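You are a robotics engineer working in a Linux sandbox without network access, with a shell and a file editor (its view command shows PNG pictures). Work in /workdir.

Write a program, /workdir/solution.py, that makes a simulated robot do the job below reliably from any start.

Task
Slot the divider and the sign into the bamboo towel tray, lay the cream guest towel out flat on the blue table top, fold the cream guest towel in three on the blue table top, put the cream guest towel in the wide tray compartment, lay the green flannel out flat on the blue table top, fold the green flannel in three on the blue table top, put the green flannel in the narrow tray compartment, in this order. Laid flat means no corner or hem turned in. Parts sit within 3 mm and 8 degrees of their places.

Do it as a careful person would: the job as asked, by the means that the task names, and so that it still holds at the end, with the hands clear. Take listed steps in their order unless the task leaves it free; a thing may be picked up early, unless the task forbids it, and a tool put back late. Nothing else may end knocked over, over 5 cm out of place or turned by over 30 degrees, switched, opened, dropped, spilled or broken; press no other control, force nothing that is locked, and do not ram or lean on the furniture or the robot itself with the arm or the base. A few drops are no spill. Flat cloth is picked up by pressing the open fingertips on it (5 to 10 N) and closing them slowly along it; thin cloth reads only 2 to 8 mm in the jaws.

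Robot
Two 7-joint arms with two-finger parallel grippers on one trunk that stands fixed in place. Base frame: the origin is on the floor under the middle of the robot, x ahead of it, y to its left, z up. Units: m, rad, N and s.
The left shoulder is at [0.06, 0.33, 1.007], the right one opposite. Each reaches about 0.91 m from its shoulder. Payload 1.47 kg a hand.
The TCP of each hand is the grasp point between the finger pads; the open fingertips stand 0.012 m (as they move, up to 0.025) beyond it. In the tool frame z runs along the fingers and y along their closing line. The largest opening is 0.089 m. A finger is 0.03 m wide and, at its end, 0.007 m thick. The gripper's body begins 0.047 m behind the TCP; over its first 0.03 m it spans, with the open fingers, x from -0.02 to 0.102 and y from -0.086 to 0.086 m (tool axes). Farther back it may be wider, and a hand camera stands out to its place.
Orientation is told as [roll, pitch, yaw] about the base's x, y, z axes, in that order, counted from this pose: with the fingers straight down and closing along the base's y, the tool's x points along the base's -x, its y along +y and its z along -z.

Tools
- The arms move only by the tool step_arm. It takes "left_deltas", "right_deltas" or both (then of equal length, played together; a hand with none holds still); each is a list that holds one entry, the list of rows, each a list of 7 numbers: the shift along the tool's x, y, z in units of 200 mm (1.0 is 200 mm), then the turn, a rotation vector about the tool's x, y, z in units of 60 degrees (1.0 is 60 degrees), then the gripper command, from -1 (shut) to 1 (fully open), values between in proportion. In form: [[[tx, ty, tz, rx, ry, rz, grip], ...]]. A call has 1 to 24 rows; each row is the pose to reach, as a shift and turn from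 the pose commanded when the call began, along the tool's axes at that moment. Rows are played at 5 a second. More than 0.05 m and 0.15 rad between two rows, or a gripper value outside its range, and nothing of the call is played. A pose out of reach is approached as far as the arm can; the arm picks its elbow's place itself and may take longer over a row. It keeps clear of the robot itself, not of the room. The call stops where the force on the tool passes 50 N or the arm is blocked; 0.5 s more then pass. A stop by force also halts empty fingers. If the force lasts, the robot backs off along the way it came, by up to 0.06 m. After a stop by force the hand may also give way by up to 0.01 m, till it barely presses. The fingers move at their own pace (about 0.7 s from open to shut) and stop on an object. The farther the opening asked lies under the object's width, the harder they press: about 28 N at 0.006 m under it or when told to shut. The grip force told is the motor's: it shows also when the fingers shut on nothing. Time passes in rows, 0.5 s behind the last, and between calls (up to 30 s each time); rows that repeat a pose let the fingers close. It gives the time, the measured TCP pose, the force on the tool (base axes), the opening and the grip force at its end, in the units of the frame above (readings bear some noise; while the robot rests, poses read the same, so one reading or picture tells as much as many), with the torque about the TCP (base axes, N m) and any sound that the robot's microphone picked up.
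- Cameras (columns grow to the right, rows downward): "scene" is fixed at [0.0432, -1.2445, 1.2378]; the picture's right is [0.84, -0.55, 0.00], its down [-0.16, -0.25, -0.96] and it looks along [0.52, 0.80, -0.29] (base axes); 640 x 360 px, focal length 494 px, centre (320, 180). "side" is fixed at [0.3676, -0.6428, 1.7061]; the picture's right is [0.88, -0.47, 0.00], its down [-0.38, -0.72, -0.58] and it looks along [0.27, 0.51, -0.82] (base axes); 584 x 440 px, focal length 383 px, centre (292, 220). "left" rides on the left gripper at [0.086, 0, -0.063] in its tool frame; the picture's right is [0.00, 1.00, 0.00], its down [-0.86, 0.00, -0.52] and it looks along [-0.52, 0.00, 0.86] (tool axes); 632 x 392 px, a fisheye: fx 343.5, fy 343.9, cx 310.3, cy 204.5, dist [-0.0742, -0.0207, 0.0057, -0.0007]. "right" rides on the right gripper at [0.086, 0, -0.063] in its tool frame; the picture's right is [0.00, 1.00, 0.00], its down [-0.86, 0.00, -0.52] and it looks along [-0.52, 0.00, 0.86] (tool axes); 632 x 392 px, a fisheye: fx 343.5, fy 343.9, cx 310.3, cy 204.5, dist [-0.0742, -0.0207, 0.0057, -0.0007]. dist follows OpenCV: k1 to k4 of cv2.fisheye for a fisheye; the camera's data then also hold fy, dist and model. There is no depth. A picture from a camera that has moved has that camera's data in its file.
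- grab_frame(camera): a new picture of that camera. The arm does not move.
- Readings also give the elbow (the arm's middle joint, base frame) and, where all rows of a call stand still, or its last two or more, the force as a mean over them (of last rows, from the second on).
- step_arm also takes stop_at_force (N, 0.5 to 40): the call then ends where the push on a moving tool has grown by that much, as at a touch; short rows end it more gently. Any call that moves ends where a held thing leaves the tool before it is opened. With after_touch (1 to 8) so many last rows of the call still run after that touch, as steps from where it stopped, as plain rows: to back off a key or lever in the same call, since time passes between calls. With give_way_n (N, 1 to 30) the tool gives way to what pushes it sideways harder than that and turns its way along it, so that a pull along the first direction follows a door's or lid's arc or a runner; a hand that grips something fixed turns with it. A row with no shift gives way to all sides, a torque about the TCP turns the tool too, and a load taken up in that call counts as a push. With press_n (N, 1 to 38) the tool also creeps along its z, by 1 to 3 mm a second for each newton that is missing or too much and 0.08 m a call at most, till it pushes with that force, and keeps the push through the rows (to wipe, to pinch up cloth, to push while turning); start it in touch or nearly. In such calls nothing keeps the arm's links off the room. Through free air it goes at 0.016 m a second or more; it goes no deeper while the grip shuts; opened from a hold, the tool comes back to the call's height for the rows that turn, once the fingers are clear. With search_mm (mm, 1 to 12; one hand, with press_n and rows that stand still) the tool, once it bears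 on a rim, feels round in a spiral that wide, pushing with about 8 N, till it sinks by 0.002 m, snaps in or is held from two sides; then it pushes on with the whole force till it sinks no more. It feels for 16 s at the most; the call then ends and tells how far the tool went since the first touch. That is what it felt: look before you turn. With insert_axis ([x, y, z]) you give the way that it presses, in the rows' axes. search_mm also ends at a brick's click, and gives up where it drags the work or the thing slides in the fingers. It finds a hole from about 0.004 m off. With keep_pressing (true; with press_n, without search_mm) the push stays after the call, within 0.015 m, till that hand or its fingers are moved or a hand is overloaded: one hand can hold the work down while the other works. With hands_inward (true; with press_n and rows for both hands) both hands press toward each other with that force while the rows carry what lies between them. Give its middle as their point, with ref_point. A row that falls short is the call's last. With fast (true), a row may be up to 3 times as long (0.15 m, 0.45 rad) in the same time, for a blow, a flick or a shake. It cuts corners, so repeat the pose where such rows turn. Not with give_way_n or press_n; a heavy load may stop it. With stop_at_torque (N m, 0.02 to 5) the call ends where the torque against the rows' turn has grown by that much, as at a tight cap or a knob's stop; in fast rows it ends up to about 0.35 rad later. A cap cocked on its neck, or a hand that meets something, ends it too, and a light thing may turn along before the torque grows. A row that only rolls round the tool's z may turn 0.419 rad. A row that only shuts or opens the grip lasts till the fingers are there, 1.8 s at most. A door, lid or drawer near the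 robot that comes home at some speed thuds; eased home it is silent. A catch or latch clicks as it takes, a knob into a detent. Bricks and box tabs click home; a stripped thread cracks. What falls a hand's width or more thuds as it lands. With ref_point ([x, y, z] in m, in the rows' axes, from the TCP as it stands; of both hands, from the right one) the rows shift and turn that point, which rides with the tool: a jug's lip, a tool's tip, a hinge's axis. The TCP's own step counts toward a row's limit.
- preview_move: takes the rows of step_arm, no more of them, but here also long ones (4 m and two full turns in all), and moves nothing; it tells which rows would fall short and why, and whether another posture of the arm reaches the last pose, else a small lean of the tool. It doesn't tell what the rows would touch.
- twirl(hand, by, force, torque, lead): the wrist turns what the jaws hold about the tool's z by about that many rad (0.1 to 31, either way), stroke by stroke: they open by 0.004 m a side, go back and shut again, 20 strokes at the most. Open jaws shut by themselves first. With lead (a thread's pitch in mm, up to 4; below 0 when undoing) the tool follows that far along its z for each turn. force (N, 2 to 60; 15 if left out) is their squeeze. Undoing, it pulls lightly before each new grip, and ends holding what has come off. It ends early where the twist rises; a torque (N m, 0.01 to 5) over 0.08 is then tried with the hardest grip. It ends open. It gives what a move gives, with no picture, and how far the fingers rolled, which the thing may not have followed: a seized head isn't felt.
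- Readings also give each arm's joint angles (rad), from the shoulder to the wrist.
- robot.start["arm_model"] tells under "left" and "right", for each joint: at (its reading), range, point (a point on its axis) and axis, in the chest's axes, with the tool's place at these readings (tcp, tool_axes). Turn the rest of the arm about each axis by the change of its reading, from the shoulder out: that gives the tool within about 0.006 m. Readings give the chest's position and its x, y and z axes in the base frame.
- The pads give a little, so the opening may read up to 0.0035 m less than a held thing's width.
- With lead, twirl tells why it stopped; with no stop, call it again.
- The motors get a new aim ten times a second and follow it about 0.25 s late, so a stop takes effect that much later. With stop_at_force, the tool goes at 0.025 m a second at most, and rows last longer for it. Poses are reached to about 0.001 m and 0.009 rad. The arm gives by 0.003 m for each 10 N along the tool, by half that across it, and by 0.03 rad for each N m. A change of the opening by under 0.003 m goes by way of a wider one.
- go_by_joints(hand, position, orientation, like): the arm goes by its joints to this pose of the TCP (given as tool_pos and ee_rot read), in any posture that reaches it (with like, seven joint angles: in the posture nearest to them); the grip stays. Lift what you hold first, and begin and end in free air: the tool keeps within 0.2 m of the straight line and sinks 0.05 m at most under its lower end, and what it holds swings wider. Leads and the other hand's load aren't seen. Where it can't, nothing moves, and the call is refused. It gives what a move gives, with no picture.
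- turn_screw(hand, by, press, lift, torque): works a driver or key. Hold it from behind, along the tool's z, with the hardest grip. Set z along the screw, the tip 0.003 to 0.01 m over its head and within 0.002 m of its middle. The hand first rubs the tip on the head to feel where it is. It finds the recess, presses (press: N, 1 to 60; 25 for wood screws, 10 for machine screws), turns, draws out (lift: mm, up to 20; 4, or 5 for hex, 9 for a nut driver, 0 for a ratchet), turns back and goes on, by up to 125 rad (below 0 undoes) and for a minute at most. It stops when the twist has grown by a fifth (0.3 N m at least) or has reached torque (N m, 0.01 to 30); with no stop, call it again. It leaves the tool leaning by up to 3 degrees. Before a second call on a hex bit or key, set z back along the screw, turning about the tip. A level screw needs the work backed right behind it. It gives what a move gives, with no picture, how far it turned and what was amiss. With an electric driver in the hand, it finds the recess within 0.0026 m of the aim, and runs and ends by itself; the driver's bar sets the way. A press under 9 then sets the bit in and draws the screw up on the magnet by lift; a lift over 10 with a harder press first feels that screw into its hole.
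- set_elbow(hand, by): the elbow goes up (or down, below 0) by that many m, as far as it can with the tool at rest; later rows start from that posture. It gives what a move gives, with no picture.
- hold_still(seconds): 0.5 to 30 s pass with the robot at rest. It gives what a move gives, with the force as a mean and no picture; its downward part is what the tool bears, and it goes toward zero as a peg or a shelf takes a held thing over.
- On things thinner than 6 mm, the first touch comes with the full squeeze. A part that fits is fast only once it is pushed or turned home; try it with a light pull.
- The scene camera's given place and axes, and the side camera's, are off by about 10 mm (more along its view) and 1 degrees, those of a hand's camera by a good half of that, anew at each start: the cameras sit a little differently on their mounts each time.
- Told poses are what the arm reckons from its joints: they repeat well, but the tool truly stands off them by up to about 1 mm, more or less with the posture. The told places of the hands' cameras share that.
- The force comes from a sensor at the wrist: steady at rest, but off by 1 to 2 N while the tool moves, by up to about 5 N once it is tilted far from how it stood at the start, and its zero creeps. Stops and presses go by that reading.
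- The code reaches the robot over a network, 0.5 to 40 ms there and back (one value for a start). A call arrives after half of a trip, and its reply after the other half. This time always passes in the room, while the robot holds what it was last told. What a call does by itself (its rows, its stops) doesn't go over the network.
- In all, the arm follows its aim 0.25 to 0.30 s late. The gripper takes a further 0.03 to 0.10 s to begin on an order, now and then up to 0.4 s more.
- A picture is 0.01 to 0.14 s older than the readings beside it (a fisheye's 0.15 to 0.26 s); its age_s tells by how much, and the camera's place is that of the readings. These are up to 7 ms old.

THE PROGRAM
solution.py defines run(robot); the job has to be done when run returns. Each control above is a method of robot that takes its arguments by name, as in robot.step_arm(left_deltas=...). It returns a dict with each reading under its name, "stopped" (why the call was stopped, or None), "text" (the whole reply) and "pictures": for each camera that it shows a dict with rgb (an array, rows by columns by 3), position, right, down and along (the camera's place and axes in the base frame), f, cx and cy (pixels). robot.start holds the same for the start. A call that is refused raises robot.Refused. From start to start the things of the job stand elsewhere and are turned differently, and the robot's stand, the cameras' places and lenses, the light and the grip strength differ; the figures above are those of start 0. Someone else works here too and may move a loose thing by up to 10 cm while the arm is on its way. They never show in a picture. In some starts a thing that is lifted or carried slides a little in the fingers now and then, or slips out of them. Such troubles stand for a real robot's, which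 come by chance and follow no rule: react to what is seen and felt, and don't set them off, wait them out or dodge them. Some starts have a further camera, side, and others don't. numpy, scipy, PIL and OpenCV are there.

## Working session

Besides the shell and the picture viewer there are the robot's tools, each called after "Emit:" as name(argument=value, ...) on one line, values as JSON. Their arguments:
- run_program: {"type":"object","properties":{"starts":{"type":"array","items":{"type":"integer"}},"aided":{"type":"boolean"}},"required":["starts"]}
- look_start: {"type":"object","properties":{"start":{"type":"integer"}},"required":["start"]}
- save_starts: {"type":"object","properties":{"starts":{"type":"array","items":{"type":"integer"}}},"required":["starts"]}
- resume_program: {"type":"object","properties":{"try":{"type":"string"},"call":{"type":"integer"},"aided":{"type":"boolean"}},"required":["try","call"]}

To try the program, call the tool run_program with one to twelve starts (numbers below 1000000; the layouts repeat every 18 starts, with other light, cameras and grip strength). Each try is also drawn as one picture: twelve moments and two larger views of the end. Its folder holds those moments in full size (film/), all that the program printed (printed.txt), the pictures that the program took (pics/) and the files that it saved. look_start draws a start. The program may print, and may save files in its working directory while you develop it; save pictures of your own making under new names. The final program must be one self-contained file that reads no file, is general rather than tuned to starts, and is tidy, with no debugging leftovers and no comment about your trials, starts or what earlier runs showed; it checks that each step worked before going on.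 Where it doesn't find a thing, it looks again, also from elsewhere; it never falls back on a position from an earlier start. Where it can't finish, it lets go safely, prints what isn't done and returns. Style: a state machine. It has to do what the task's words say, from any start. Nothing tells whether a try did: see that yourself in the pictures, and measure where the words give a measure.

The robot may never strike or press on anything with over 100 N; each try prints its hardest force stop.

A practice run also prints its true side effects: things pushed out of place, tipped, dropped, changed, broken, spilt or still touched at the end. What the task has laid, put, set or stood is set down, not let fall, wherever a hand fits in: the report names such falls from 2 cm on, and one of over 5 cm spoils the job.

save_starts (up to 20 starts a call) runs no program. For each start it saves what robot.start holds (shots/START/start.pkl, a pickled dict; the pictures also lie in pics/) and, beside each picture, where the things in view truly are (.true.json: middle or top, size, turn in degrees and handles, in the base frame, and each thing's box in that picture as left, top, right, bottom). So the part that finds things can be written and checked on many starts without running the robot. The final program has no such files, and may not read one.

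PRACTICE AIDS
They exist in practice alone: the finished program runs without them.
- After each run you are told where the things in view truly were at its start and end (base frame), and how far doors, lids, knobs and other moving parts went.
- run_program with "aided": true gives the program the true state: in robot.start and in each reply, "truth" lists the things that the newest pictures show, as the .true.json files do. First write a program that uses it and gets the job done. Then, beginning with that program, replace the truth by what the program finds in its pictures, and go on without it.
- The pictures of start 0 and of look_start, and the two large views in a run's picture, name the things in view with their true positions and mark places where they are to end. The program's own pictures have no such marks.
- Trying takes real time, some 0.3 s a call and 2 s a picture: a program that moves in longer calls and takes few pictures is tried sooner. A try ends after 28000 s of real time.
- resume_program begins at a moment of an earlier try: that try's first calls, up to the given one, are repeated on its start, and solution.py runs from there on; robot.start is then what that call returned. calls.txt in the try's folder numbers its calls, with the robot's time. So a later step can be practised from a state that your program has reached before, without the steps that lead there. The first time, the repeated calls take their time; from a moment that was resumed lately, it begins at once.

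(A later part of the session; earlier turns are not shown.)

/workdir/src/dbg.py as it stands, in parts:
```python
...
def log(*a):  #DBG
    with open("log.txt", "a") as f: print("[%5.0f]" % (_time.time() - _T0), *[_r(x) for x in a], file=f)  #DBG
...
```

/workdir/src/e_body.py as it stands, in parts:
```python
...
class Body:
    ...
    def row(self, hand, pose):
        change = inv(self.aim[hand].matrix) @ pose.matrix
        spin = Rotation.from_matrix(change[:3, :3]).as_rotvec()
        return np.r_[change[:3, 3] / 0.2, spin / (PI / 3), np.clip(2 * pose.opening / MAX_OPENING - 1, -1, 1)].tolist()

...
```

```bash
cd /workdir; cat > t/osheet.py <<'E'
import sys,glob,cv2,numpy as np
ims=[]
for a in sys.argv[1:]:
    r,*rng=a.split(':'); fs=sorted(glob.glob('/workdir/runs/%s/o*.jpg'%r.replace('_','_start')))
    if rng: fs=fs[int(rng[0])-1:int(rng[1])]
    for f in fs:
        im=cv2.imread(f); cv2.putText(im,r[4:]+' #'+f[-6:-4],(4,20),0,.7,(255,255,255),2,16); ims.append(cv2.resize(im,(360,288),interpolation=cv2.INTER_AREA))
c=5 if len(ims)>12 else 4; ims+=[0*ims[0]]*(-len(ims)%c); cv2.imwrite('/workdir/pics/m.png',np.vstack([np.hstack(ims[i:i+c]) for i in range(0,len(ims),c)]))
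E
cat > cl.sh <<'E'
#!/bin/bash
# cl.sh run pattern start : cloth part of the log
r=$1; p=$2; shift 2
for s in "$@"; do echo == $s; sed -n '/MAKE_ROOM/,$p' /workdir/runs/${r}_start$s/log.txt | grep -v 'STATE INSPECT' | grep -E "$p" | cut -c9- | sed -e "s/stopped in row[^[]*by as m[uc]*/STOP/; s/out of reach, approached as far as the arm can/OOR/; s/cream guest //; s/green //; s/, /,/g; s/\b0\././g" | cut -c1-${W:-200}; done
E
chmod +x cl.sh; W=170 ./cl.sh 013 . 0 12; python3 t/osheet.py 013_0 013_12
```

```text
== 0
STATE MAKE_ROOM towel t=103.2
OBS 1 .2512 [.5608,.3944] [.3,.811,[[.605,.372,.743],[.556,.286,.749],[.491,.319,.748],[.657,.437,.755]]]
pinch t=120.1  ['l',[.5578,.3973,.782],[-.9,-.4,6.8],.0127] 
OBS 2 .2056 [.7959,.4094] [.22,.803,[[.762,.489,.743],[.729,.391,.743],[.803,.268,.743],[.764,.491,.793]]]
rect [.061,.2076] [.125,.2588] .3396 [.0088,.0027,.01,.0624] .2056
pair 0
STATE DRAG_OUT towel t=130.2
pinch t=139.4  ['l',[.7491,.4107,.786],[.4,-2.2,6.6],.0068] 
dragged t=147.7  ['l',[.6221,-.1862,.7816],[-.6,1.8,6.2],.0031] 
OBS 3 .2417 [.6356,-.1] [.25,.807,[[.593,-.002,.743],[.579,-.154,.743],[.591,-.179,.743],[.574,-.132,.782]]]
rect [.1572,.1644] [.1748,.1435] -.2235 [.0189,.0024,.0191,.0108] .2417
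pair 0
STATE DRAG_OUT towel t=161.2
pinch t=168.9  ['l',[.577,-.035,.7701],[.7,2.3,7.4],.0109] 
dragged t=179.0  ['l',[.6161,-.1887,.7739],[-.3,-.3,2.5],.0104] 
unwind [[2.33,-.55,-1.864,1.489,-.442,1.199,.447],[-1.993,-.663,1.84,1.34,.86,1.374,-.089]]
OBS 4 .3874 [.6452,-.02] [.4,.791,[[.647,-.207,.769],[.533,.01,.743],[.615,.164,.746],[.697,.055,.743]]]
rect [.1833,.1545] [.1793,.3863] -.5519 [.002,.0158,.008,.0464] .3874
pair .0297
STATE SPREAD towel t=195.0
pinch t=202.7  ['l',[.6558,.1524,.7728],[-1.5,-.1,6.3],.0047] ['r',[.565,-.0148,.768],[-1.0,2.1,7.4],.0068] 
taut .1803 .4143 [.17,.07,.19,.01,.0,-.01,-.08,-.1,.02,.02,.19,.59,1.77]
laid t=230.1  ['l',[.4836,.2016,.7726],[.3,-.6,1.3],.0047] ['r',[.4835,-.2046,.7739],[-.1,1.3,.2],.0057] 
OBS 5 .699 [.5642,-.0015] [.72,.773,[[.716,-.14,.743],[.452,-.212,.743],[.572,.171,.743],[.582,.231,.743]]]
rect [.2979,.2189] [.2171,.5107] .2 [.0007,.0002,.0681,.0559] .699
pair .0187
STATE SPREAD towel t=237.7
pinch t=245.5  ['l',[.5786,.1926,.7684],[1.0,2.2,6.5],.0068] ['r',[.6753,-.1317,.769],[1.4,1.0,6.6],.0057] 
taut .3284 .3644 [.04,2.12]
laid t=259.1  ['l',[.4821,.1749,.7742],[.7,.1,1.4],.0065] ['r',[.4819,-.1766,.7733],[.5,.2,1.9],.0052] 
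OBS 6 .9705 [.5833,.0125] [.99,.748,[[.447,-.194,.744],[.719,-.197,.743],[.715,.221,.743],[.442,.215,.743]]]
rect [.2793,.2709] [.4149,.4169] .0015 [.0034,.0054,.0047,.0051] .9705
STATE FOLD towel t=264.9
pinch t=271.5  ['r',[.7007,-.1589,.7691],[.0,-1.1,6.7],.0039] ['l',[.4626,-.1601,.7672],[-.6,-1.2,7.5],.0065] 
over t=274.9  ['l',[.4624,.0381,.7754],[.1,.4,-.1],.006] ['r',[.699,.0382,.7796],[-.4,1.7,2.3],.0039] 
OBS 7 .6559 [.5842,.0761] [.68,.759,[[.445,.066,.75],[.722,.073,.751],[.72,.214,.743],[.444,.212,.743]]]
rect [.2824,.2746] [.2806,.2749] .0019 [.004,.0047,.005,.0025] .6559
STATE FOLD towel t=281.8
pinch t=288.6  ['l',[.6994,.1801,.7682],[.5,2.0,6.4],.006] ['r',[.4658,.1823,.768],[-.2,1.8,6.0],.006] 
over t=292.7  ['l',[.6951,-.0261,.783],[.3,-.4,1.0],.006] ['r',[.4637,-.0258,.7837],[.0,.2,.7],.006] 
OBS 8 .3189 [.5858,.0032] [.33,.77,[[.446,.058,.763],[.72,.05,.759],[.719,-.064,.764],[.442,-.058,.766]]]
rect [.2843,.2821] [.1294,.1359] .0002 [.0049,.0024,.0036,.0023] .3189
STATE STOW towel t=300.9
pinch t=308.7  ['r',[.5044,.0034,.7738],[-2.6,.8,12.6],.0133] 
peek above [.7486,-.3572,1.0782] [[.726,-.317,1.058],[.804,-.342,.824],[.807,-.446,.847],[.721,-.41,1.061]] [[.807,-.446,.847],[.806,-.332,.838],[.722,-.307,1.061],[.721,
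peek standing [.7786,-.3572,1.0082] [[.755,-.318,.988],[.814,-.334,.75],[.813,-.44,.783],[.749,-.409,.992]] [[.811,-.311,.875],[.752,-.307,.991],[.749,-.409,.992],[.813,-
laid in t=321.2  ['r',[.5797,-.3621,.7861],[-1.8,-.5,10.6],.0125] 
peek laid [.5818,-.3579,.785] [[.556,-.334,.78],[.777,-.312,.766],[.772,-.436,.766],[.549,-.408,.781]] [[.781,-.306,.767],[.57,-.297,.772],[.549,-.408,.781],[.772,-.436,.
OBS 9 .3025 [.6454,-.3586] [.32,.78,[[.506,-.3,.766],[.776,-.312,.766],[.771,-.436,.766],[.504,-.412,.756]]]
tray [.6616,-.4242] .0026 2597 .9902
stowed .9963 .0001
OBS 10 .2717 [.5826,.5556] [.32,.789,[[.615,.475,.743],[.567,.445,.771],[.501,.496,.748],[.675,.565,.758]]]
rect [.1016,.1654] [.1287,.2023] -.3282 [.0085,.0056,.0075,.045] .2717
pair 0
STATE DRAG_OUT flannel t=335.2
pinch t=344.4  ['l',[.5146,.5347,.7679],[.2,-2.0,7.5],.0073] 
dragged t=351.8  ['l',[.6179,-.1442,.7763],[.0,.5,-1.4],.0044] 
OBS 11 .438 [.6296,-.0009] [.5,.767,[[.546,.166,.749],[.687,-.006,.743],[.619,-.181,.743],[.644,.0,.743]]]
rect [.1258,.1521] [.3144,.1539] .0637 [.0136,.0086,.0114,.0008] .438
pair .0001
STATE SPREAD flannel t=360.6
pinch t=368.4  ['l',[.5721,.1201,.769],[-2.3,.7,7.7],.0073] ['r',[.6459,-.1526,.7686],[-2.2,-.1,7.9],.0073] 
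taut .2725 .3265 [.15,.41,1.11]
laid t=382.5  ['l',[.4844,.1602,.7745],[.1,-.5,.3],.0065] ['r',[.4827,-.1596,.7732],[.2,1.3,1.9],.0047] 
OBS 12 .4256 [.5115,-.0004] [.49,.763,[[.464,.195,.749],[.609,.001,.743],[.46,-.187,.756],[.559,-.008,.743]]]
rect [.165,.1571] [.3554,.1124] .0434 [.0029,.0017,.0008,.0002] .4256
pair .0003
STATE SPREAD flannel t=389.5
pinch t=396.9  ['l',[.5814,.0116,.7726],[1.4,-1.0,7.0],.0075] ['r',[.4548,-.1404,.7713],[1.3,.1,6.7],.0068] 
taut .1878 .2058 [2.94]
laid t=409.0  ['l',[.4854,.0972,.7774],[2.0,-.3,6.0],.0068] ['r',[.4822,-.0962,.7746],[.5,.6,3.0],.0047] 
unwind [[2.52,-.436,-2.056,1.496,-.304,1.148,.452]]
OBS 13 .4769 [.5305,.0409] [.55,.769,[[.696,.149,.751],[.439,.129,.745],[.445,-.132,.746],[.45,.114,.75]]]
rect [.159,.2428] [.2403,.0892] .19 [.0007,.0211,.0003,.0002] .4769
pair .0393
STATE SPREAD flannel t=421.8
pinch t=429.5  ['l',[.477,.1098,.7697],[-2.1,.1,7.0],.0073] ['r',[.4782,-.0951,.7702],[-2.0,.6,7.2],.0068] 
taut .1949 .2129 [1.61]
laid t=441.3  ['l',[.4838,.1016,.7742],[.1,.0,-.4],.0065] ['r',[.4849,-.1022,.7754],[-1.0,-.1,.5],.006] 
OBS 14 .4677 [.554,.032] [.53,.768,[[.719,.141,.757],[.467,.123,.745],[.466,-.139,.743],[.467,.104,.753]]]
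rect [.1497,.2344] [.2468,.0953] .1634 [.0005,.0223,.0004,.0002] .4677
pair .0527
STATE SPREAD flannel t=447.4
pinch t=454.6  ['l',[.503,.1006,.7707],[-2.7,.0,8.8],.0083] ['r',[.5078,-.109,.7701],[-2.7,.6,8.0],.0075] 
taut .1997 .2177 [2.58]
laid t=465.4  ['l',[.4847,.1036,.7747],[.9,.1,1.6],.006] ['r',[.4843,-.1027,.7756],[-.1,.2,.3],.0068] 
unwind [[2.569,-.382,-2.15,1.508,-.222,1.127,.403]]
OBS 15 .4551 [.5505,.0366] [.53,.768,[[.713,.147,.758],[.464,.126,.745],[.463,-.137,.745],[.466,.107,.751]]]
rect [.171,.17] [.098,.3471] -.7498 [.0004,.0017,.0008,.0022] .4551
pair .0119
STATE SPREAD flannel t=476.5
pinch t=484.2  ['l',[.5013,.106,.7706],[-1.7,-.6,6.1],.0083] ['r',[.5044,-.1007,.7697],[-2.3,.1,7.4],.0088] 
taut .1967 .2147 [2.35]
laid t=496.6  ['l',[.4853,.1021,.7729],[-.6,.6,.7],.0068] ['r',[.4844,-.1014,.7747],[-.6,.4,.8],.006] 
== 12
STATE MAKE_ROOM towel t=103.7
OBS 1 .2331 [.4796,.1561] [.28,.812,[[.524,.133,.745],[.467,.056,.748],[.415,.081,.747],[.577,.188,.757]]]
pinch t=120.0  ['l',[.4718,.1544,.7818],[.0,.6,7.3],.0144] 
OBS 2 .2204 [.6714,.2001] [.23,.802,[[.668,.283,.743],[.597,.205,.743],[.61,.065,.743],[.667,.285,.78]]]
rect [.0865,.1716] [.2171,.1281] -.2126 [.0062,.0201,.0046,.0084] .2204
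pair .0039
STATE DRAG_OUT towel t=129.0
pinch t=137.2  ['l',[.729,.253,.7767],[2.1,-.4,6.3],.0067] 
dragged t=145.0  ['l',[.5225,-.1991,.7769],[-.2,-.5,2.7],.0053] 
OBS 3 .3404 [.5142,-.0574] [.35,.78,[[.618,.033,.743],[.454,.056,.743],[.519,-.035,.743],[.561,-.098,.777]]]
rect [.1535,.2048] [.1597,.3352] -.3127 [.0018,.0022,.0306,.0357] .3404
pair .0288
STATE SPREAD towel t=151.8
pinch t=159.8  ['l',[.577,.0241,.7694],[2.0,-.3,6.7],.0065] ['r',[.5093,-.1985,.7711],[1.9,-.7,6.9],.012] 
taut .2227 .2587 [.07,1.66]
laid t=174.4  ['l',[.3891,.1259,.7754],[1.4,-1.4,4.3],.0043] ['r',[.3909,-.1227,.7804],[2.4,.2,11.5],.012] 
unwind [[1.993,-.791,-1.258,1.848,-.77,1.283,.836]]
OBS 4 .643 [.4533,.0015] [.67,.777,[[.298,.126,.747],[.573,.153,.743],[.584,-.056,.743],[.311,-.031,.743]]]
rect [.2669,.2653] [.2742,.2988] .0283 [.0022,.0053,.0174,.0087] .643
pair .0458
STATE SPREAD towel t=187.0
pinch t=194.8  ['l',[.5609,.1153,.769],[.0,2.0,6.5],.0072] ['r',[.3357,.098,.7679],[-.6,2.3,7.5],.0077] 
taut .2159 .2339 [3.03]
laid t=209.6  ['l',[.3876,.1084,.775],[.2,.1,.2],.006] ['r',[.3893,-.1134,.7749],[-.3,.1,-.4],.0065] 
unwind [[-1.778,.148,2.112,1.899,-.009,1.038,.326]]
OBS 5 .9687 [.5658,-.0096] [1.0,.747,[[.362,-.146,.745],[.362,.127,.744],[.776,.13,.743],[.779,-.147,.743]]]
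rect [.4047,.4066] [.2792,.2785] -.0029 [.0026,.0042,.0019,.0072] .9687
pair .0949
STATE SPREAD towel t=222.7
pinch t=230.0  ['l',[.7611,.0971,.77],[-.3,1.9,7.3],.0065] ['r',[.3831,.094,.7684],[-.6,2.0,7.1],.0077] 
taut .368 .386 [1.01]
laid t=242.7  ['l',[.3878,.1898,.7737],[.0,.0,.2],.0055] ['r',[.3876,-.1924,.7749],[-.2,-.1,.6],.0041] 
OBS 6 .9888 [.5056,-.0011] [.99,.747,[[.638,-.211,.746],[.363,-.208,.743],[.365,.203,.743],[.638,.207,.743]]]
rect [.2777,.2788] [.4172,.4182] -.004 [.001,.0033,.0054,.0053] .9888
STATE FOLD towel t=250.0
pinch t=257.8  ['l',[.6222,.1697,.7692],[-.9,1.8,7.1],.0065] ['r',[.3897,.1693,.7685],[.6,2.1,6.3],.0067] 
over t=261.9  ['l',[.6192,-.0259,.7794],[-.8,.2,1.2],.006] ['r',[.3872,-.0285,.777],[.9,.4,1.9],.006] 
OBS 7 .6411 [.5034,-.0706] [.65,.757,[[.633,-.211,.746],[.356,-.195,.743],[.363,-.064,.754],[.633,-.083,.751]]]
rect [.2822,.2802] [.2699,.2663] -.0563 [.0019,.0018,.0038,.0015] .6411
STATE FOLD towel t=268.2
pinch t=275.0  ['r',[.619,-.1759,.7678],[-.6,-1.8,7.0],.0043] ['l',[.3782,-.1639,.7694],[-.3,-1.7,7.3],.0065] 
over t=278.4  ['l',[.3881,.0452,.7871],[.2,.5,1.9],.0043] ['r',[.6271,.0305,.7853],[.1,.4,1.8],.0043] 
OBS 8 .3148 [.5076,.0105] [.34,.772,[[.647,.068,.762],[.37,.082,.761],[.365,-.028,.764],[.633,-.04,.762]]]
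rect [.2853,.2851] [.1295,.1302] -.0476 [.003,.0031,.002,.0025] .3148
STATE STOW towel t=285.5
pinch t=293.4  ['r',[.4246,.0185,.774],[-.3,.8,10.6],.0139] 
peek above [.6509,-.5075,1.0782] [[.682,-.435,.826],[.626,-.452,1.06],[.628,-.542,1.062],[.697,-.546,.819]] [[.704,-.547,.821],[.682,-.435,.826],[.626,-.452,1.06],[.629,-
peek standing [.6809,-.5075,1.0082] [[.703,-.435,.756],[.656,-.452,.99],[.657,-.542,.993],[.716,-.546,.749]] [[.722,-.55,.765],[.703,-.435,.756],[.656,-.452,.99],[.648,-.
laid in t=308.5  ['r',[.4814,-.5118,.7845],[-1.4,.6,10.0],.0132] 
peek laid [.4841,-.5084,.785] [[.676,-.438,.762],[.458,-.458,.774],[.458,-.536,.777],[.678,-.552,.761]] [[.679,-.57,.761],[.676,-.438,.762],[.458,-.458,.774],[.461,-.57,.
OBS 9 .2933 [.5493,-.5123] [.32,.777,[[.676,-.438,.763],[.407,-.449,.765],[.408,-.56,.767],[.678,-.552,.761]]]
tray [.5677,-.5727] .0079 2748 .6555
stowed 1.0408 .0
unwind [[-1.796,-.761,2.262,.993,.641,1.227,.634]]
OBS 10 .2306 [.4862,.4043] [.27,.799,[[.531,.35,.743],[.472,.311,.743],[.455,.344,.745],[.574,.466,.767]]]
rect [.0932,.1482] [.1055,.1844] -.1656 [.0045,.0106,.0033,.0176] .2306
pair 0
STATE DRAG_OUT flannel t=328.4
pinch t=335.7  ['l',[.4413,.4231,.7717],[-1.1,1.8,6.7],.0096] 
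dragged t=343.0  ['l',[.5256,-.1477,.7834],[-.1,1.0,4.0],.0096] 
OBS 11 .2774 [.5794,-.096] [.31,.797,[[.57,.026,.744],[.531,-.117,.743],[.516,-.157,.743],[.598,-.088,.752]]]
rect [.1269,.1007] [.1283,.1777] -.4073 [.0063,.0079,.0287,.0101] .2774
pair .0007
STATE SPREAD flannel t=350.6
pinch t=358.3  ['l',[.5856,-.0145,.7706],[-1.7,1.4,7.0],.0072] ['r',[.5282,-.1554,.7787],[-2.5,-1.0,6.9],.0077] 
taut .1421 .1961 [.0,.11,.94]
laid t=371.8  ['l',[.3885,.0937,.7756],[.1,-.3,1.4],.0043] ['r',[.3902,-.0939,.7772],[1.0,.0,5.0],.0067] 
unwind [[2.227,-1.211,-1.068,1.801,-1.176,1.648,1.049]]
OBS 12 .5343 [.4678,-.0114] [.59,.775,[[.445,.145,.743],[.563,-.082,.746],[.465,-.133,.746],[.45,.015,.76]]]
rect [.235,.1511] [.3076,.1482] .0734 [.0387,.0377,.0073,.005] .5343
pair .0108
STATE SPREAD flannel t=382.8
pinch t=390.4  ['l',[.4621,.1064,.7691],[-1.2,1.3,6.7],.0077] ['r',[.4167,-.1073,.7706],[-2.9,-.4,8.3],.0089] 
taut .2085 .2985 [.15,.17,.37,.56,1.75]
laid t=406.6  ['l',[.3877,.1431,.7752],[.2,-.3,.4],.006] ['r',[.3895,-.1451,.7749],[-.1,.6,-.2],.0077] 
OBS 13 .6665 [.4236,-.0198] [.74,.767,[[.374,.165,.743],[.571,.003,.743],[.434,-.209,.744],[.428,-.004,.748]]]
rect [.1782,.3077] [.2281,.2697] -.8853 [.0014,.0519,.0179,.0005] .6665
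pair .1215
STATE SPREAD flannel t=413.5
pinch t=421.7  ['l',[.5294,.0059,.7694],[-.2,-.3,6.7],.0072] ['r',[.4134,-.1753,.7687],[1.1,-.9,5.8],.006] 
taut .2051 .2411 [.42,5.84]
laid t=434.5  ['l',[.3884,.1161,.7738],[.6,-.9,1.9],.006] ['r',[.3878,-.1136,.7749],[-.2,1.7,-.1],.0043] 
OBS 14 .9026 [.4863,-.0008] [1.0,.752,[[.624,.128,.747],[.363,.135,.752],[.343,-.128,.748],[.605,-.139,.743]]]
rect [.2676,.2661] [.2622,.2694] -.0296 [.0013,.0023,.0044,.004] .9026
pair .2984
STATE SPREAD flannel t=440.6
pinch t=447.8  ['l',[.5872,.1125,.7691],[.6,.2,8.2],.0041] ['r',[.5724,-.1176,.7686],[1.9,.5,7.0],.0072] 
taut .2206 .2386 [1.19]
laid t=458.3  ['l',[.387,.115,.775],[.6,.3,1.1],.0041] ['r',[.388,-.1147,.776],[-.6,.5,3.9],.0043] 
unwind [[2.028,.265,-1.902,1.88,.469,1.126,-.005],[2.037,.257,-1.904,1.878,.457,1.124,.002]]
OBS 15 .9067 [.4852,-.0008] [1.0,.751,[[.352,.132,.743],[.612,.135,.743],[.619,-.134,.743],[.353,-.133,.75]]]
rect [.2671,.2671] [.2662,.2676] .0076 [.0031,.0053,.0038,.0034] .9067
pair .228
STATE SPREAD flannel t=473.2
pinch t=480.9  ['l',[.3763,-.0971,.7695],[.1,-1.2,6.2],.0067] ['r',[.6028,-.097,.7683],[-1.2,-2.3,6.9],.0079] 
taut .2165 .2345 [1.58]
laid t=493.5  ['l',[.3878,.1143,.7744],[-.1,.1,.2],.006] ['r',[.3871,-.1117,.7733],[-.1,.2,.3],.0043] 
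```

View /workdir/pics/m.png

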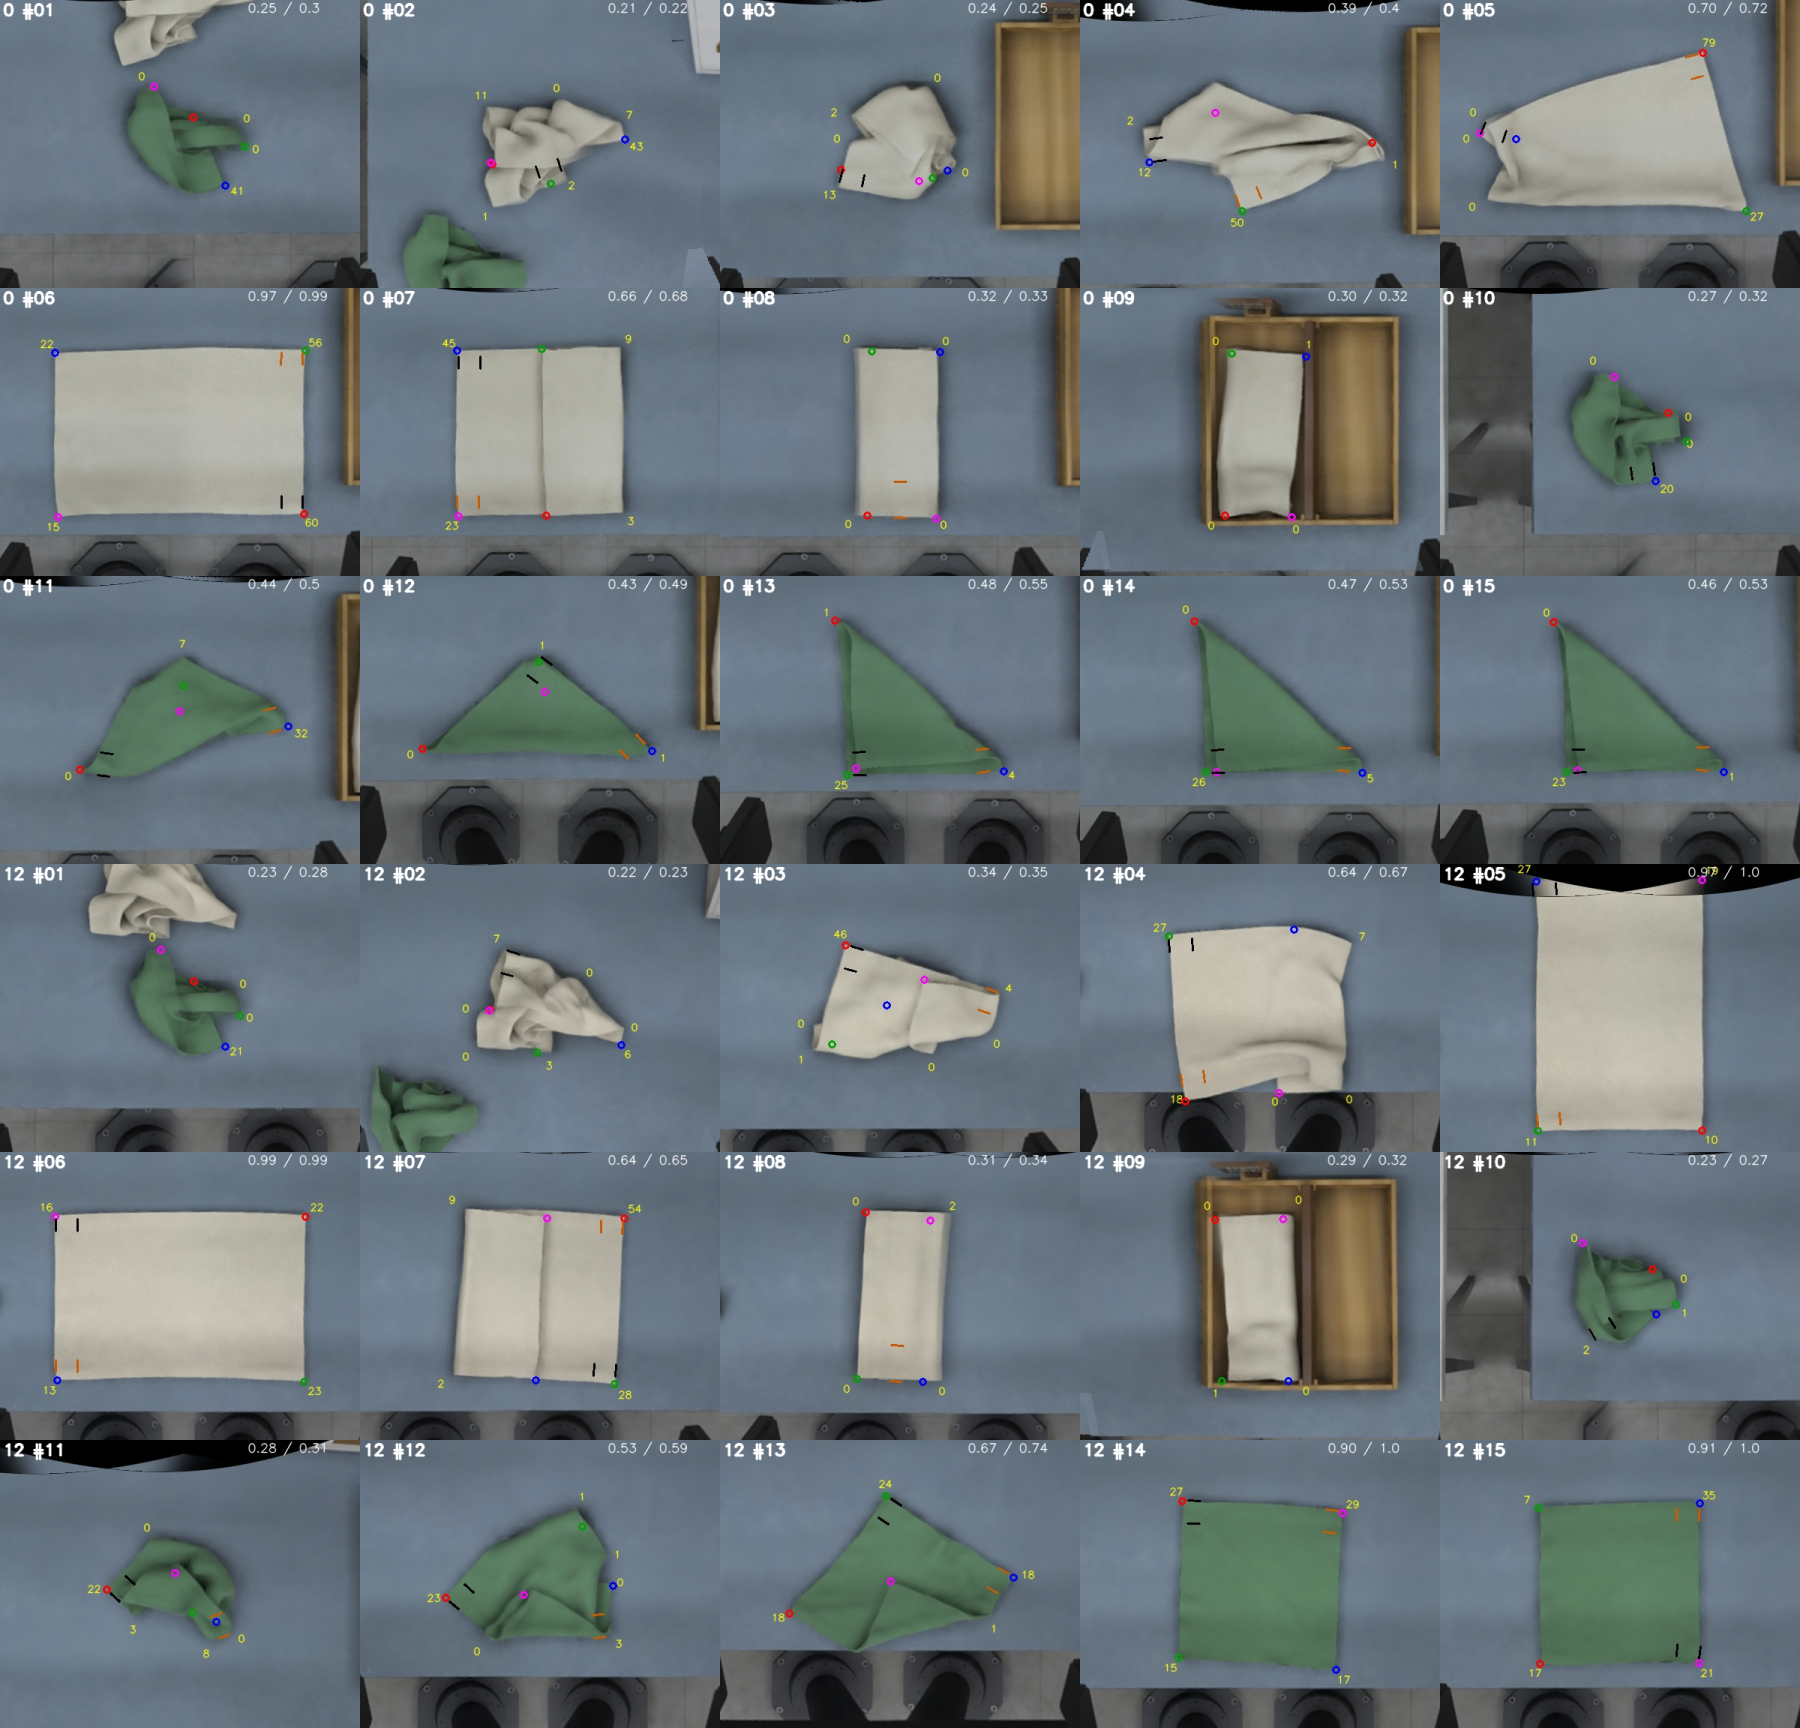

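```bash
cd /workdir; W=230 ./cl.sh 013 'STATE|^.{8}!|  q|SETB|taut|pair|pinch|OBS' 6 11 | sed 's/\(OBS [0-9]* [.0-9]*\).*/\1/'; python3 t/osheet.py 013_6 013_11
```

```text
== 6
STATE MAKE_ROOM towel t=118.7
OBS 1 .2501
pinch t=138.1  ['l',[.3733,.0109,.7774],[-.5,.5,7.2],.0163] 
OBS 2 .2259
pair .0409
STATE DRAG_OUT towel t=148.3
pinch t=156.2  ['l',[.5789,-.0257,.7707],[-.5,-.7,5.9],.0084] 
OBS 3 .4005
pair .4634
STATE SPREAD towel t=172.0
pinch t=178.9  ['l',[.364,-.0624,.7732],[-1.3,-1.1,6.9],.0061] ['r',[.4361,-.3049,.7703],[-2.1,-.4,8.2],.0076] 
taut .243 .279 [.08,1.19]
! t=193.4  ['l',[.2644,.1123,.809],[-.1,.0,.3],.03] ['r',[.2857,-.1592,.7757],[-.2,.3,.3],.03] {'right hand OOR': "row 1 (row 1: the arm would meet the robot's body; short by .04 m and .0 rad)"}
  q [[.808,-.267,.009,2.845,.007,.564,-.759],[-.667,-1.382,1.506,2.773,1.438,1.422,1.276]] [[[.265,.11,.878],1.5676,[.0,.0]],[[.265,-.1603,.878],-4.7073,[.0,.0]]]
SETBACK a pose was out of reach
STATE RECOVER towel t=193.4
OBS 4 .522
pair .2343
STATE SPREAD towel t=199.8
pinch t=207.2  ['l',[.4912,.0403,.7684],[2.1,-.6,7.1],.0072] ['r',[.2793,-.1416,.7713],[.5,-1.0,6.5],.0072] 
taut .2693 .4133 [.08,.1,.04,.07,.04,.11,.15,1.15]
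OBS 5 .9835
STATE FOLD towel t=232.3
pinch t=238.3  ['l',[.5043,.0836,.7679],[-.8,2.3,8.0],.0061] ['r',[.2655,.0918,.7683],[1.1,2.2,7.6],.0068] 
OBS 6 .6503
STATE FOLD towel t=249.1
pinch t=255.8  ['r',[.4779,-.2529,.7674],[.0,-.3,6.5],.0044] ['l',[.245,-.2495,.7679],[.6,-1.2,5.9],.0065] 
OBS 7 .3394
pair .0184
STATE DRAG_OUT towel t=265.3
pinch t=273.6  ['l',[.4921,-.1094,.7742],[-.2,-1.7,7.2],.0084] 
OBS 8 .2046
pair .0
STATE SPREAD towel t=292.9
pinch t=300.1  ['l',[.3472,-.1506,.7863],[-1.3,1.6,7.9],.008] ['r',[.4044,-.3004,.7748],[2.0,-.7,7.1],.008] 
taut .1503 .1863 [.26,.61]
OBS 9 .2933
pair 0
STATE DRAG_OUT towel t=320.7
pinch t=328.6  ['l',[.3308,.1332,.7718],[-1.6,1.2,7.2],.0076] 
OBS 10 .3651
pair .0036
STATE SPREAD towel t=350.5
pinch t=358.5  ['l',[.326,-.1963,.7762],[1.1,2.0,7.1],.0068] ['r',[.4722,-.2412,.7734],[.7,1.2,4.6],.0047] {'the right wrist leant on something,up to 10 N': ''}
! t=360.0 stopped in row 5 (right hand): the arm was blocked; the commanded pose ['l',[.3275,-.1857,.885],[-.6,.7,.0],.0032] ['r',[.4675,-.2374,.8834],[.3,-.2,-.1],.0029] {'the left wrist leant on something,up to 36 N': '','hardes
  q [[.592,.52,.606,1.681,-.33,1.044,1.829],[.161,-.054,.061,2.36,.009,.84,1.096]] [[[.45,-.0135,1.219],1.5695,[.015,-.0132]],[[.45,-.1565,1.219],-4.7151,[.0,.0]]]
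SETBACK stopped in row 5 (right hand): the arm was blocked; the commanded pose is now the measured one
STATE RECOVER towel t=360.0
! t=360.6 stopped in row 1 (left hand): the arm was blocked (arm near the other  ['l',[.3217,-.1893,.8862],[.5,.0,.3],.0032] ['r',[.4675,-.2362,.884],[-.1,.1,.1],.0029] {'hardest press of base,trunk or arm so far': '33 N','stops s
  q [[.606,.518,.606,1.679,-.339,1.044,1.838],[.162,-.056,.063,2.358,.003,.841,1.103]] [[[.3275,-.1857,.86],3.6672,[-.0025,-.0037]],[[.4675,-.2374,.86],-4.0212,[-.0035,.001]]]
OBS 11 .3468
pair .03
STATE DRAG_OUT towel t=366.2
pinch t=374.4  ['l',[.4592,-.2852,.7722],[-.4,-2.1,7.4],.008] {'hardest press of base,trunk or arm so far': '33 N','stops so far': 2}
OBS 12 .3485
pair .0033
STATE SPREAD towel t=390.9
pinch t=398.8  ['l',[.3909,-.0419,.7719],[-1.8,-.5,7.7],.0065] ['r',[.4639,-.2496,.7723],[1.9,1.2,6.7],.008] {'hardest press of base,trunk or arm so far': '33 N','stops so far': 2}
taut .2102 .2642 [.13,.47,1.65]
OBS 13 .3506
pair .0159
STATE DRAG_OUT towel t=418.6
pinch t=426.6  ['l',[.3897,-.0873,.7684],[2.1,.3,6.3],.0068] {'hardest press of base,trunk or arm so far': '33 N','stops so far': 2}
OBS 14 .4066
pair .0284
STATE SPREAD towel t=440.4
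pinch t=447.4  ['l',[.3549,-.1041,.768],[-.7,-1.9,6.6],.0068] ['r',[.3898,-.3148,.7708],[2.0,.7,7.1],.0065] {'hardest press of base,trunk or arm so far': '33 N','stops so far': 2}
taut .2036 .3656 [.06,.04,.02,-.04,.13,.28,.21,.27,2.4]
OBS 15 .9093
pair .1797
STATE SPREAD towel t=473.8
pinch t=481.1  ['l',[.4966,.1182,.7683],[1.8,.2,6.7],.0061] ['r',[.4732,-.257,.7681],[1.3,-.1,7.2],.0072] {'hardest press of base,trunk or arm so far': '33 N','stops so far': 2}
taut .3659 .4019 [.21,3.29]
== 11
STATE MAKE_ROOM towel t=99.9
OBS 1 .2525
pinch t=116.1  ['l',[.3928,.431,.781],[-.2,.0,6.8],.0165] 
OBS 2 .2229
pair .002
STATE DRAG_OUT towel t=126.2
pinch t=135.4  ['l',[.6036,.2744,.7689],[-1.3,.7,7.3],.0084] 
OBS 3 .4929
pair .0011
STATE SPREAD towel t=150.1
pinch t=157.9  ['l',[.4453,.1831,.773],[-1.1,.6,7.0],.0084] ['r',[.486,-.1313,.7704],[-1.9,-.7,6.7],.0064] 
taut .307 .343 [.02,1.63]
OBS 4 .7677
pair .0308
STATE SPREAD towel t=176.1
pinch t=184.1  ['l',[.5081,.208,.7682],[2.4,.6,7.0],.0072] ['r',[.3413,-.1637,.7713],[-1.9,-.4,7.7],.0067] 
taut .3974 .4694 [.18,.18,.26,.55]
OBS 5 .5698
pair .0266
STATE SPREAD towel t=209.3
pinch t=216.8  ['l',[.4911,.1851,.7694],[1.2,-1.0,7.8],.0061] ['r',[.4977,-.0226,.7688],[1.1,.9,6.7],.0084] 
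taut .1978 .4318 [.02,.0,.29,.28,.23,.28,.41,.22,.16,.12,.23,.35,.64]
OBS 6 .5073
pair .0061
STATE SPREAD towel t=249.1
pinch t=256.5  ['l',[.5065,-.029,.7687],[1.2,-1.9,6.1],.0049] ['r',[.3281,-.1309,.7679],[-.5,-1.9,6.9],.0032] 
taut .1955 .2315 [.22,1.43]
OBS 7 .8865
pair .0741
STATE SPREAD towel t=278.1
pinch t=286.1  ['l',[.6196,.137,.7687],[2.0,.2,6.8],.0067] ['r',[.6344,-.1048,.7682],[1.6,-.1,5.7],.0] 
SETBACK a pinch missed the towel
STATE RECOVER towel t=286.1
OBS 8 .886
pair .0643
STATE SPREAD towel t=300.6
pinch t=308.8  ['l',[.3203,-.1071,.7703],[.0,-2.1,7.1],.0113] ['r',[.6462,-.0868,.7704],[.0,-2.0,7.2],.0072] 
taut .3165 .3525 [.25,3.47]
OBS 9 .8818
pair .0544
STATE SPREAD towel t=328.1
pinch t=335.9  ['l',[.5631,-.1345,.768],[.5,-2.0,6.2],.0075] ['r',[.327,-.1299,.7682],[.7,-.7,4.9],.0049] 
taut .2261 .2441 [1.69]
OBS 10 .9467
pair .1235
STATE SPREAD towel t=360.0
pinch t=367.1  ['l',[.312,.1185,.768],[-1.7,-.1,7.0],.0072] ['r',[.3124,-.1181,.7682],[-1.4,.2,5.8],.0075] 
taut .2266 .2446 [.98]
OBS 11 .8561
pair .034
STATE SPREAD towel t=384.6
pinch t=392.2  ['l',[.6434,.1153,.7681],[.1,2.0,7.6],.0075] ['r',[.3222,.0979,.7736],[.3,2.3,7.3],.0084] 
taut .3117 .3297 [2.38]
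OBS 12 .8432
pair .0552
STATE SPREAD towel t=412.9
pinch t=421.0  ['l',[.5619,.1378,.7686],[.3,1.3,6.5],.0072] ['r',[.3285,.1431,.7688],[1.2,-.3,7.0],.0035] 
taut .2235 .2415 [.86]
OBS 13 .9369
pair .2608
STATE SPREAD towel t=444.0
pinch t=452.0  ['l',[.6556,.0981,.7696],[1.5,1.1,6.5],.0043] ['r',[.3051,.1025,.7686],[.4,1.7,7.2],.0072] 
taut .3405 .3945 [.06,.13,1.04]
OBS 14 .9784
STATE FOLD towel t=472.8
pinch t=480.4  ['r',[.5688,-.1223,.7681],[-.4,-1.8,7.3],.0064] ['l',[.3362,-.1332,.7676],[.5,-2.2,6.0],.0067] 
```

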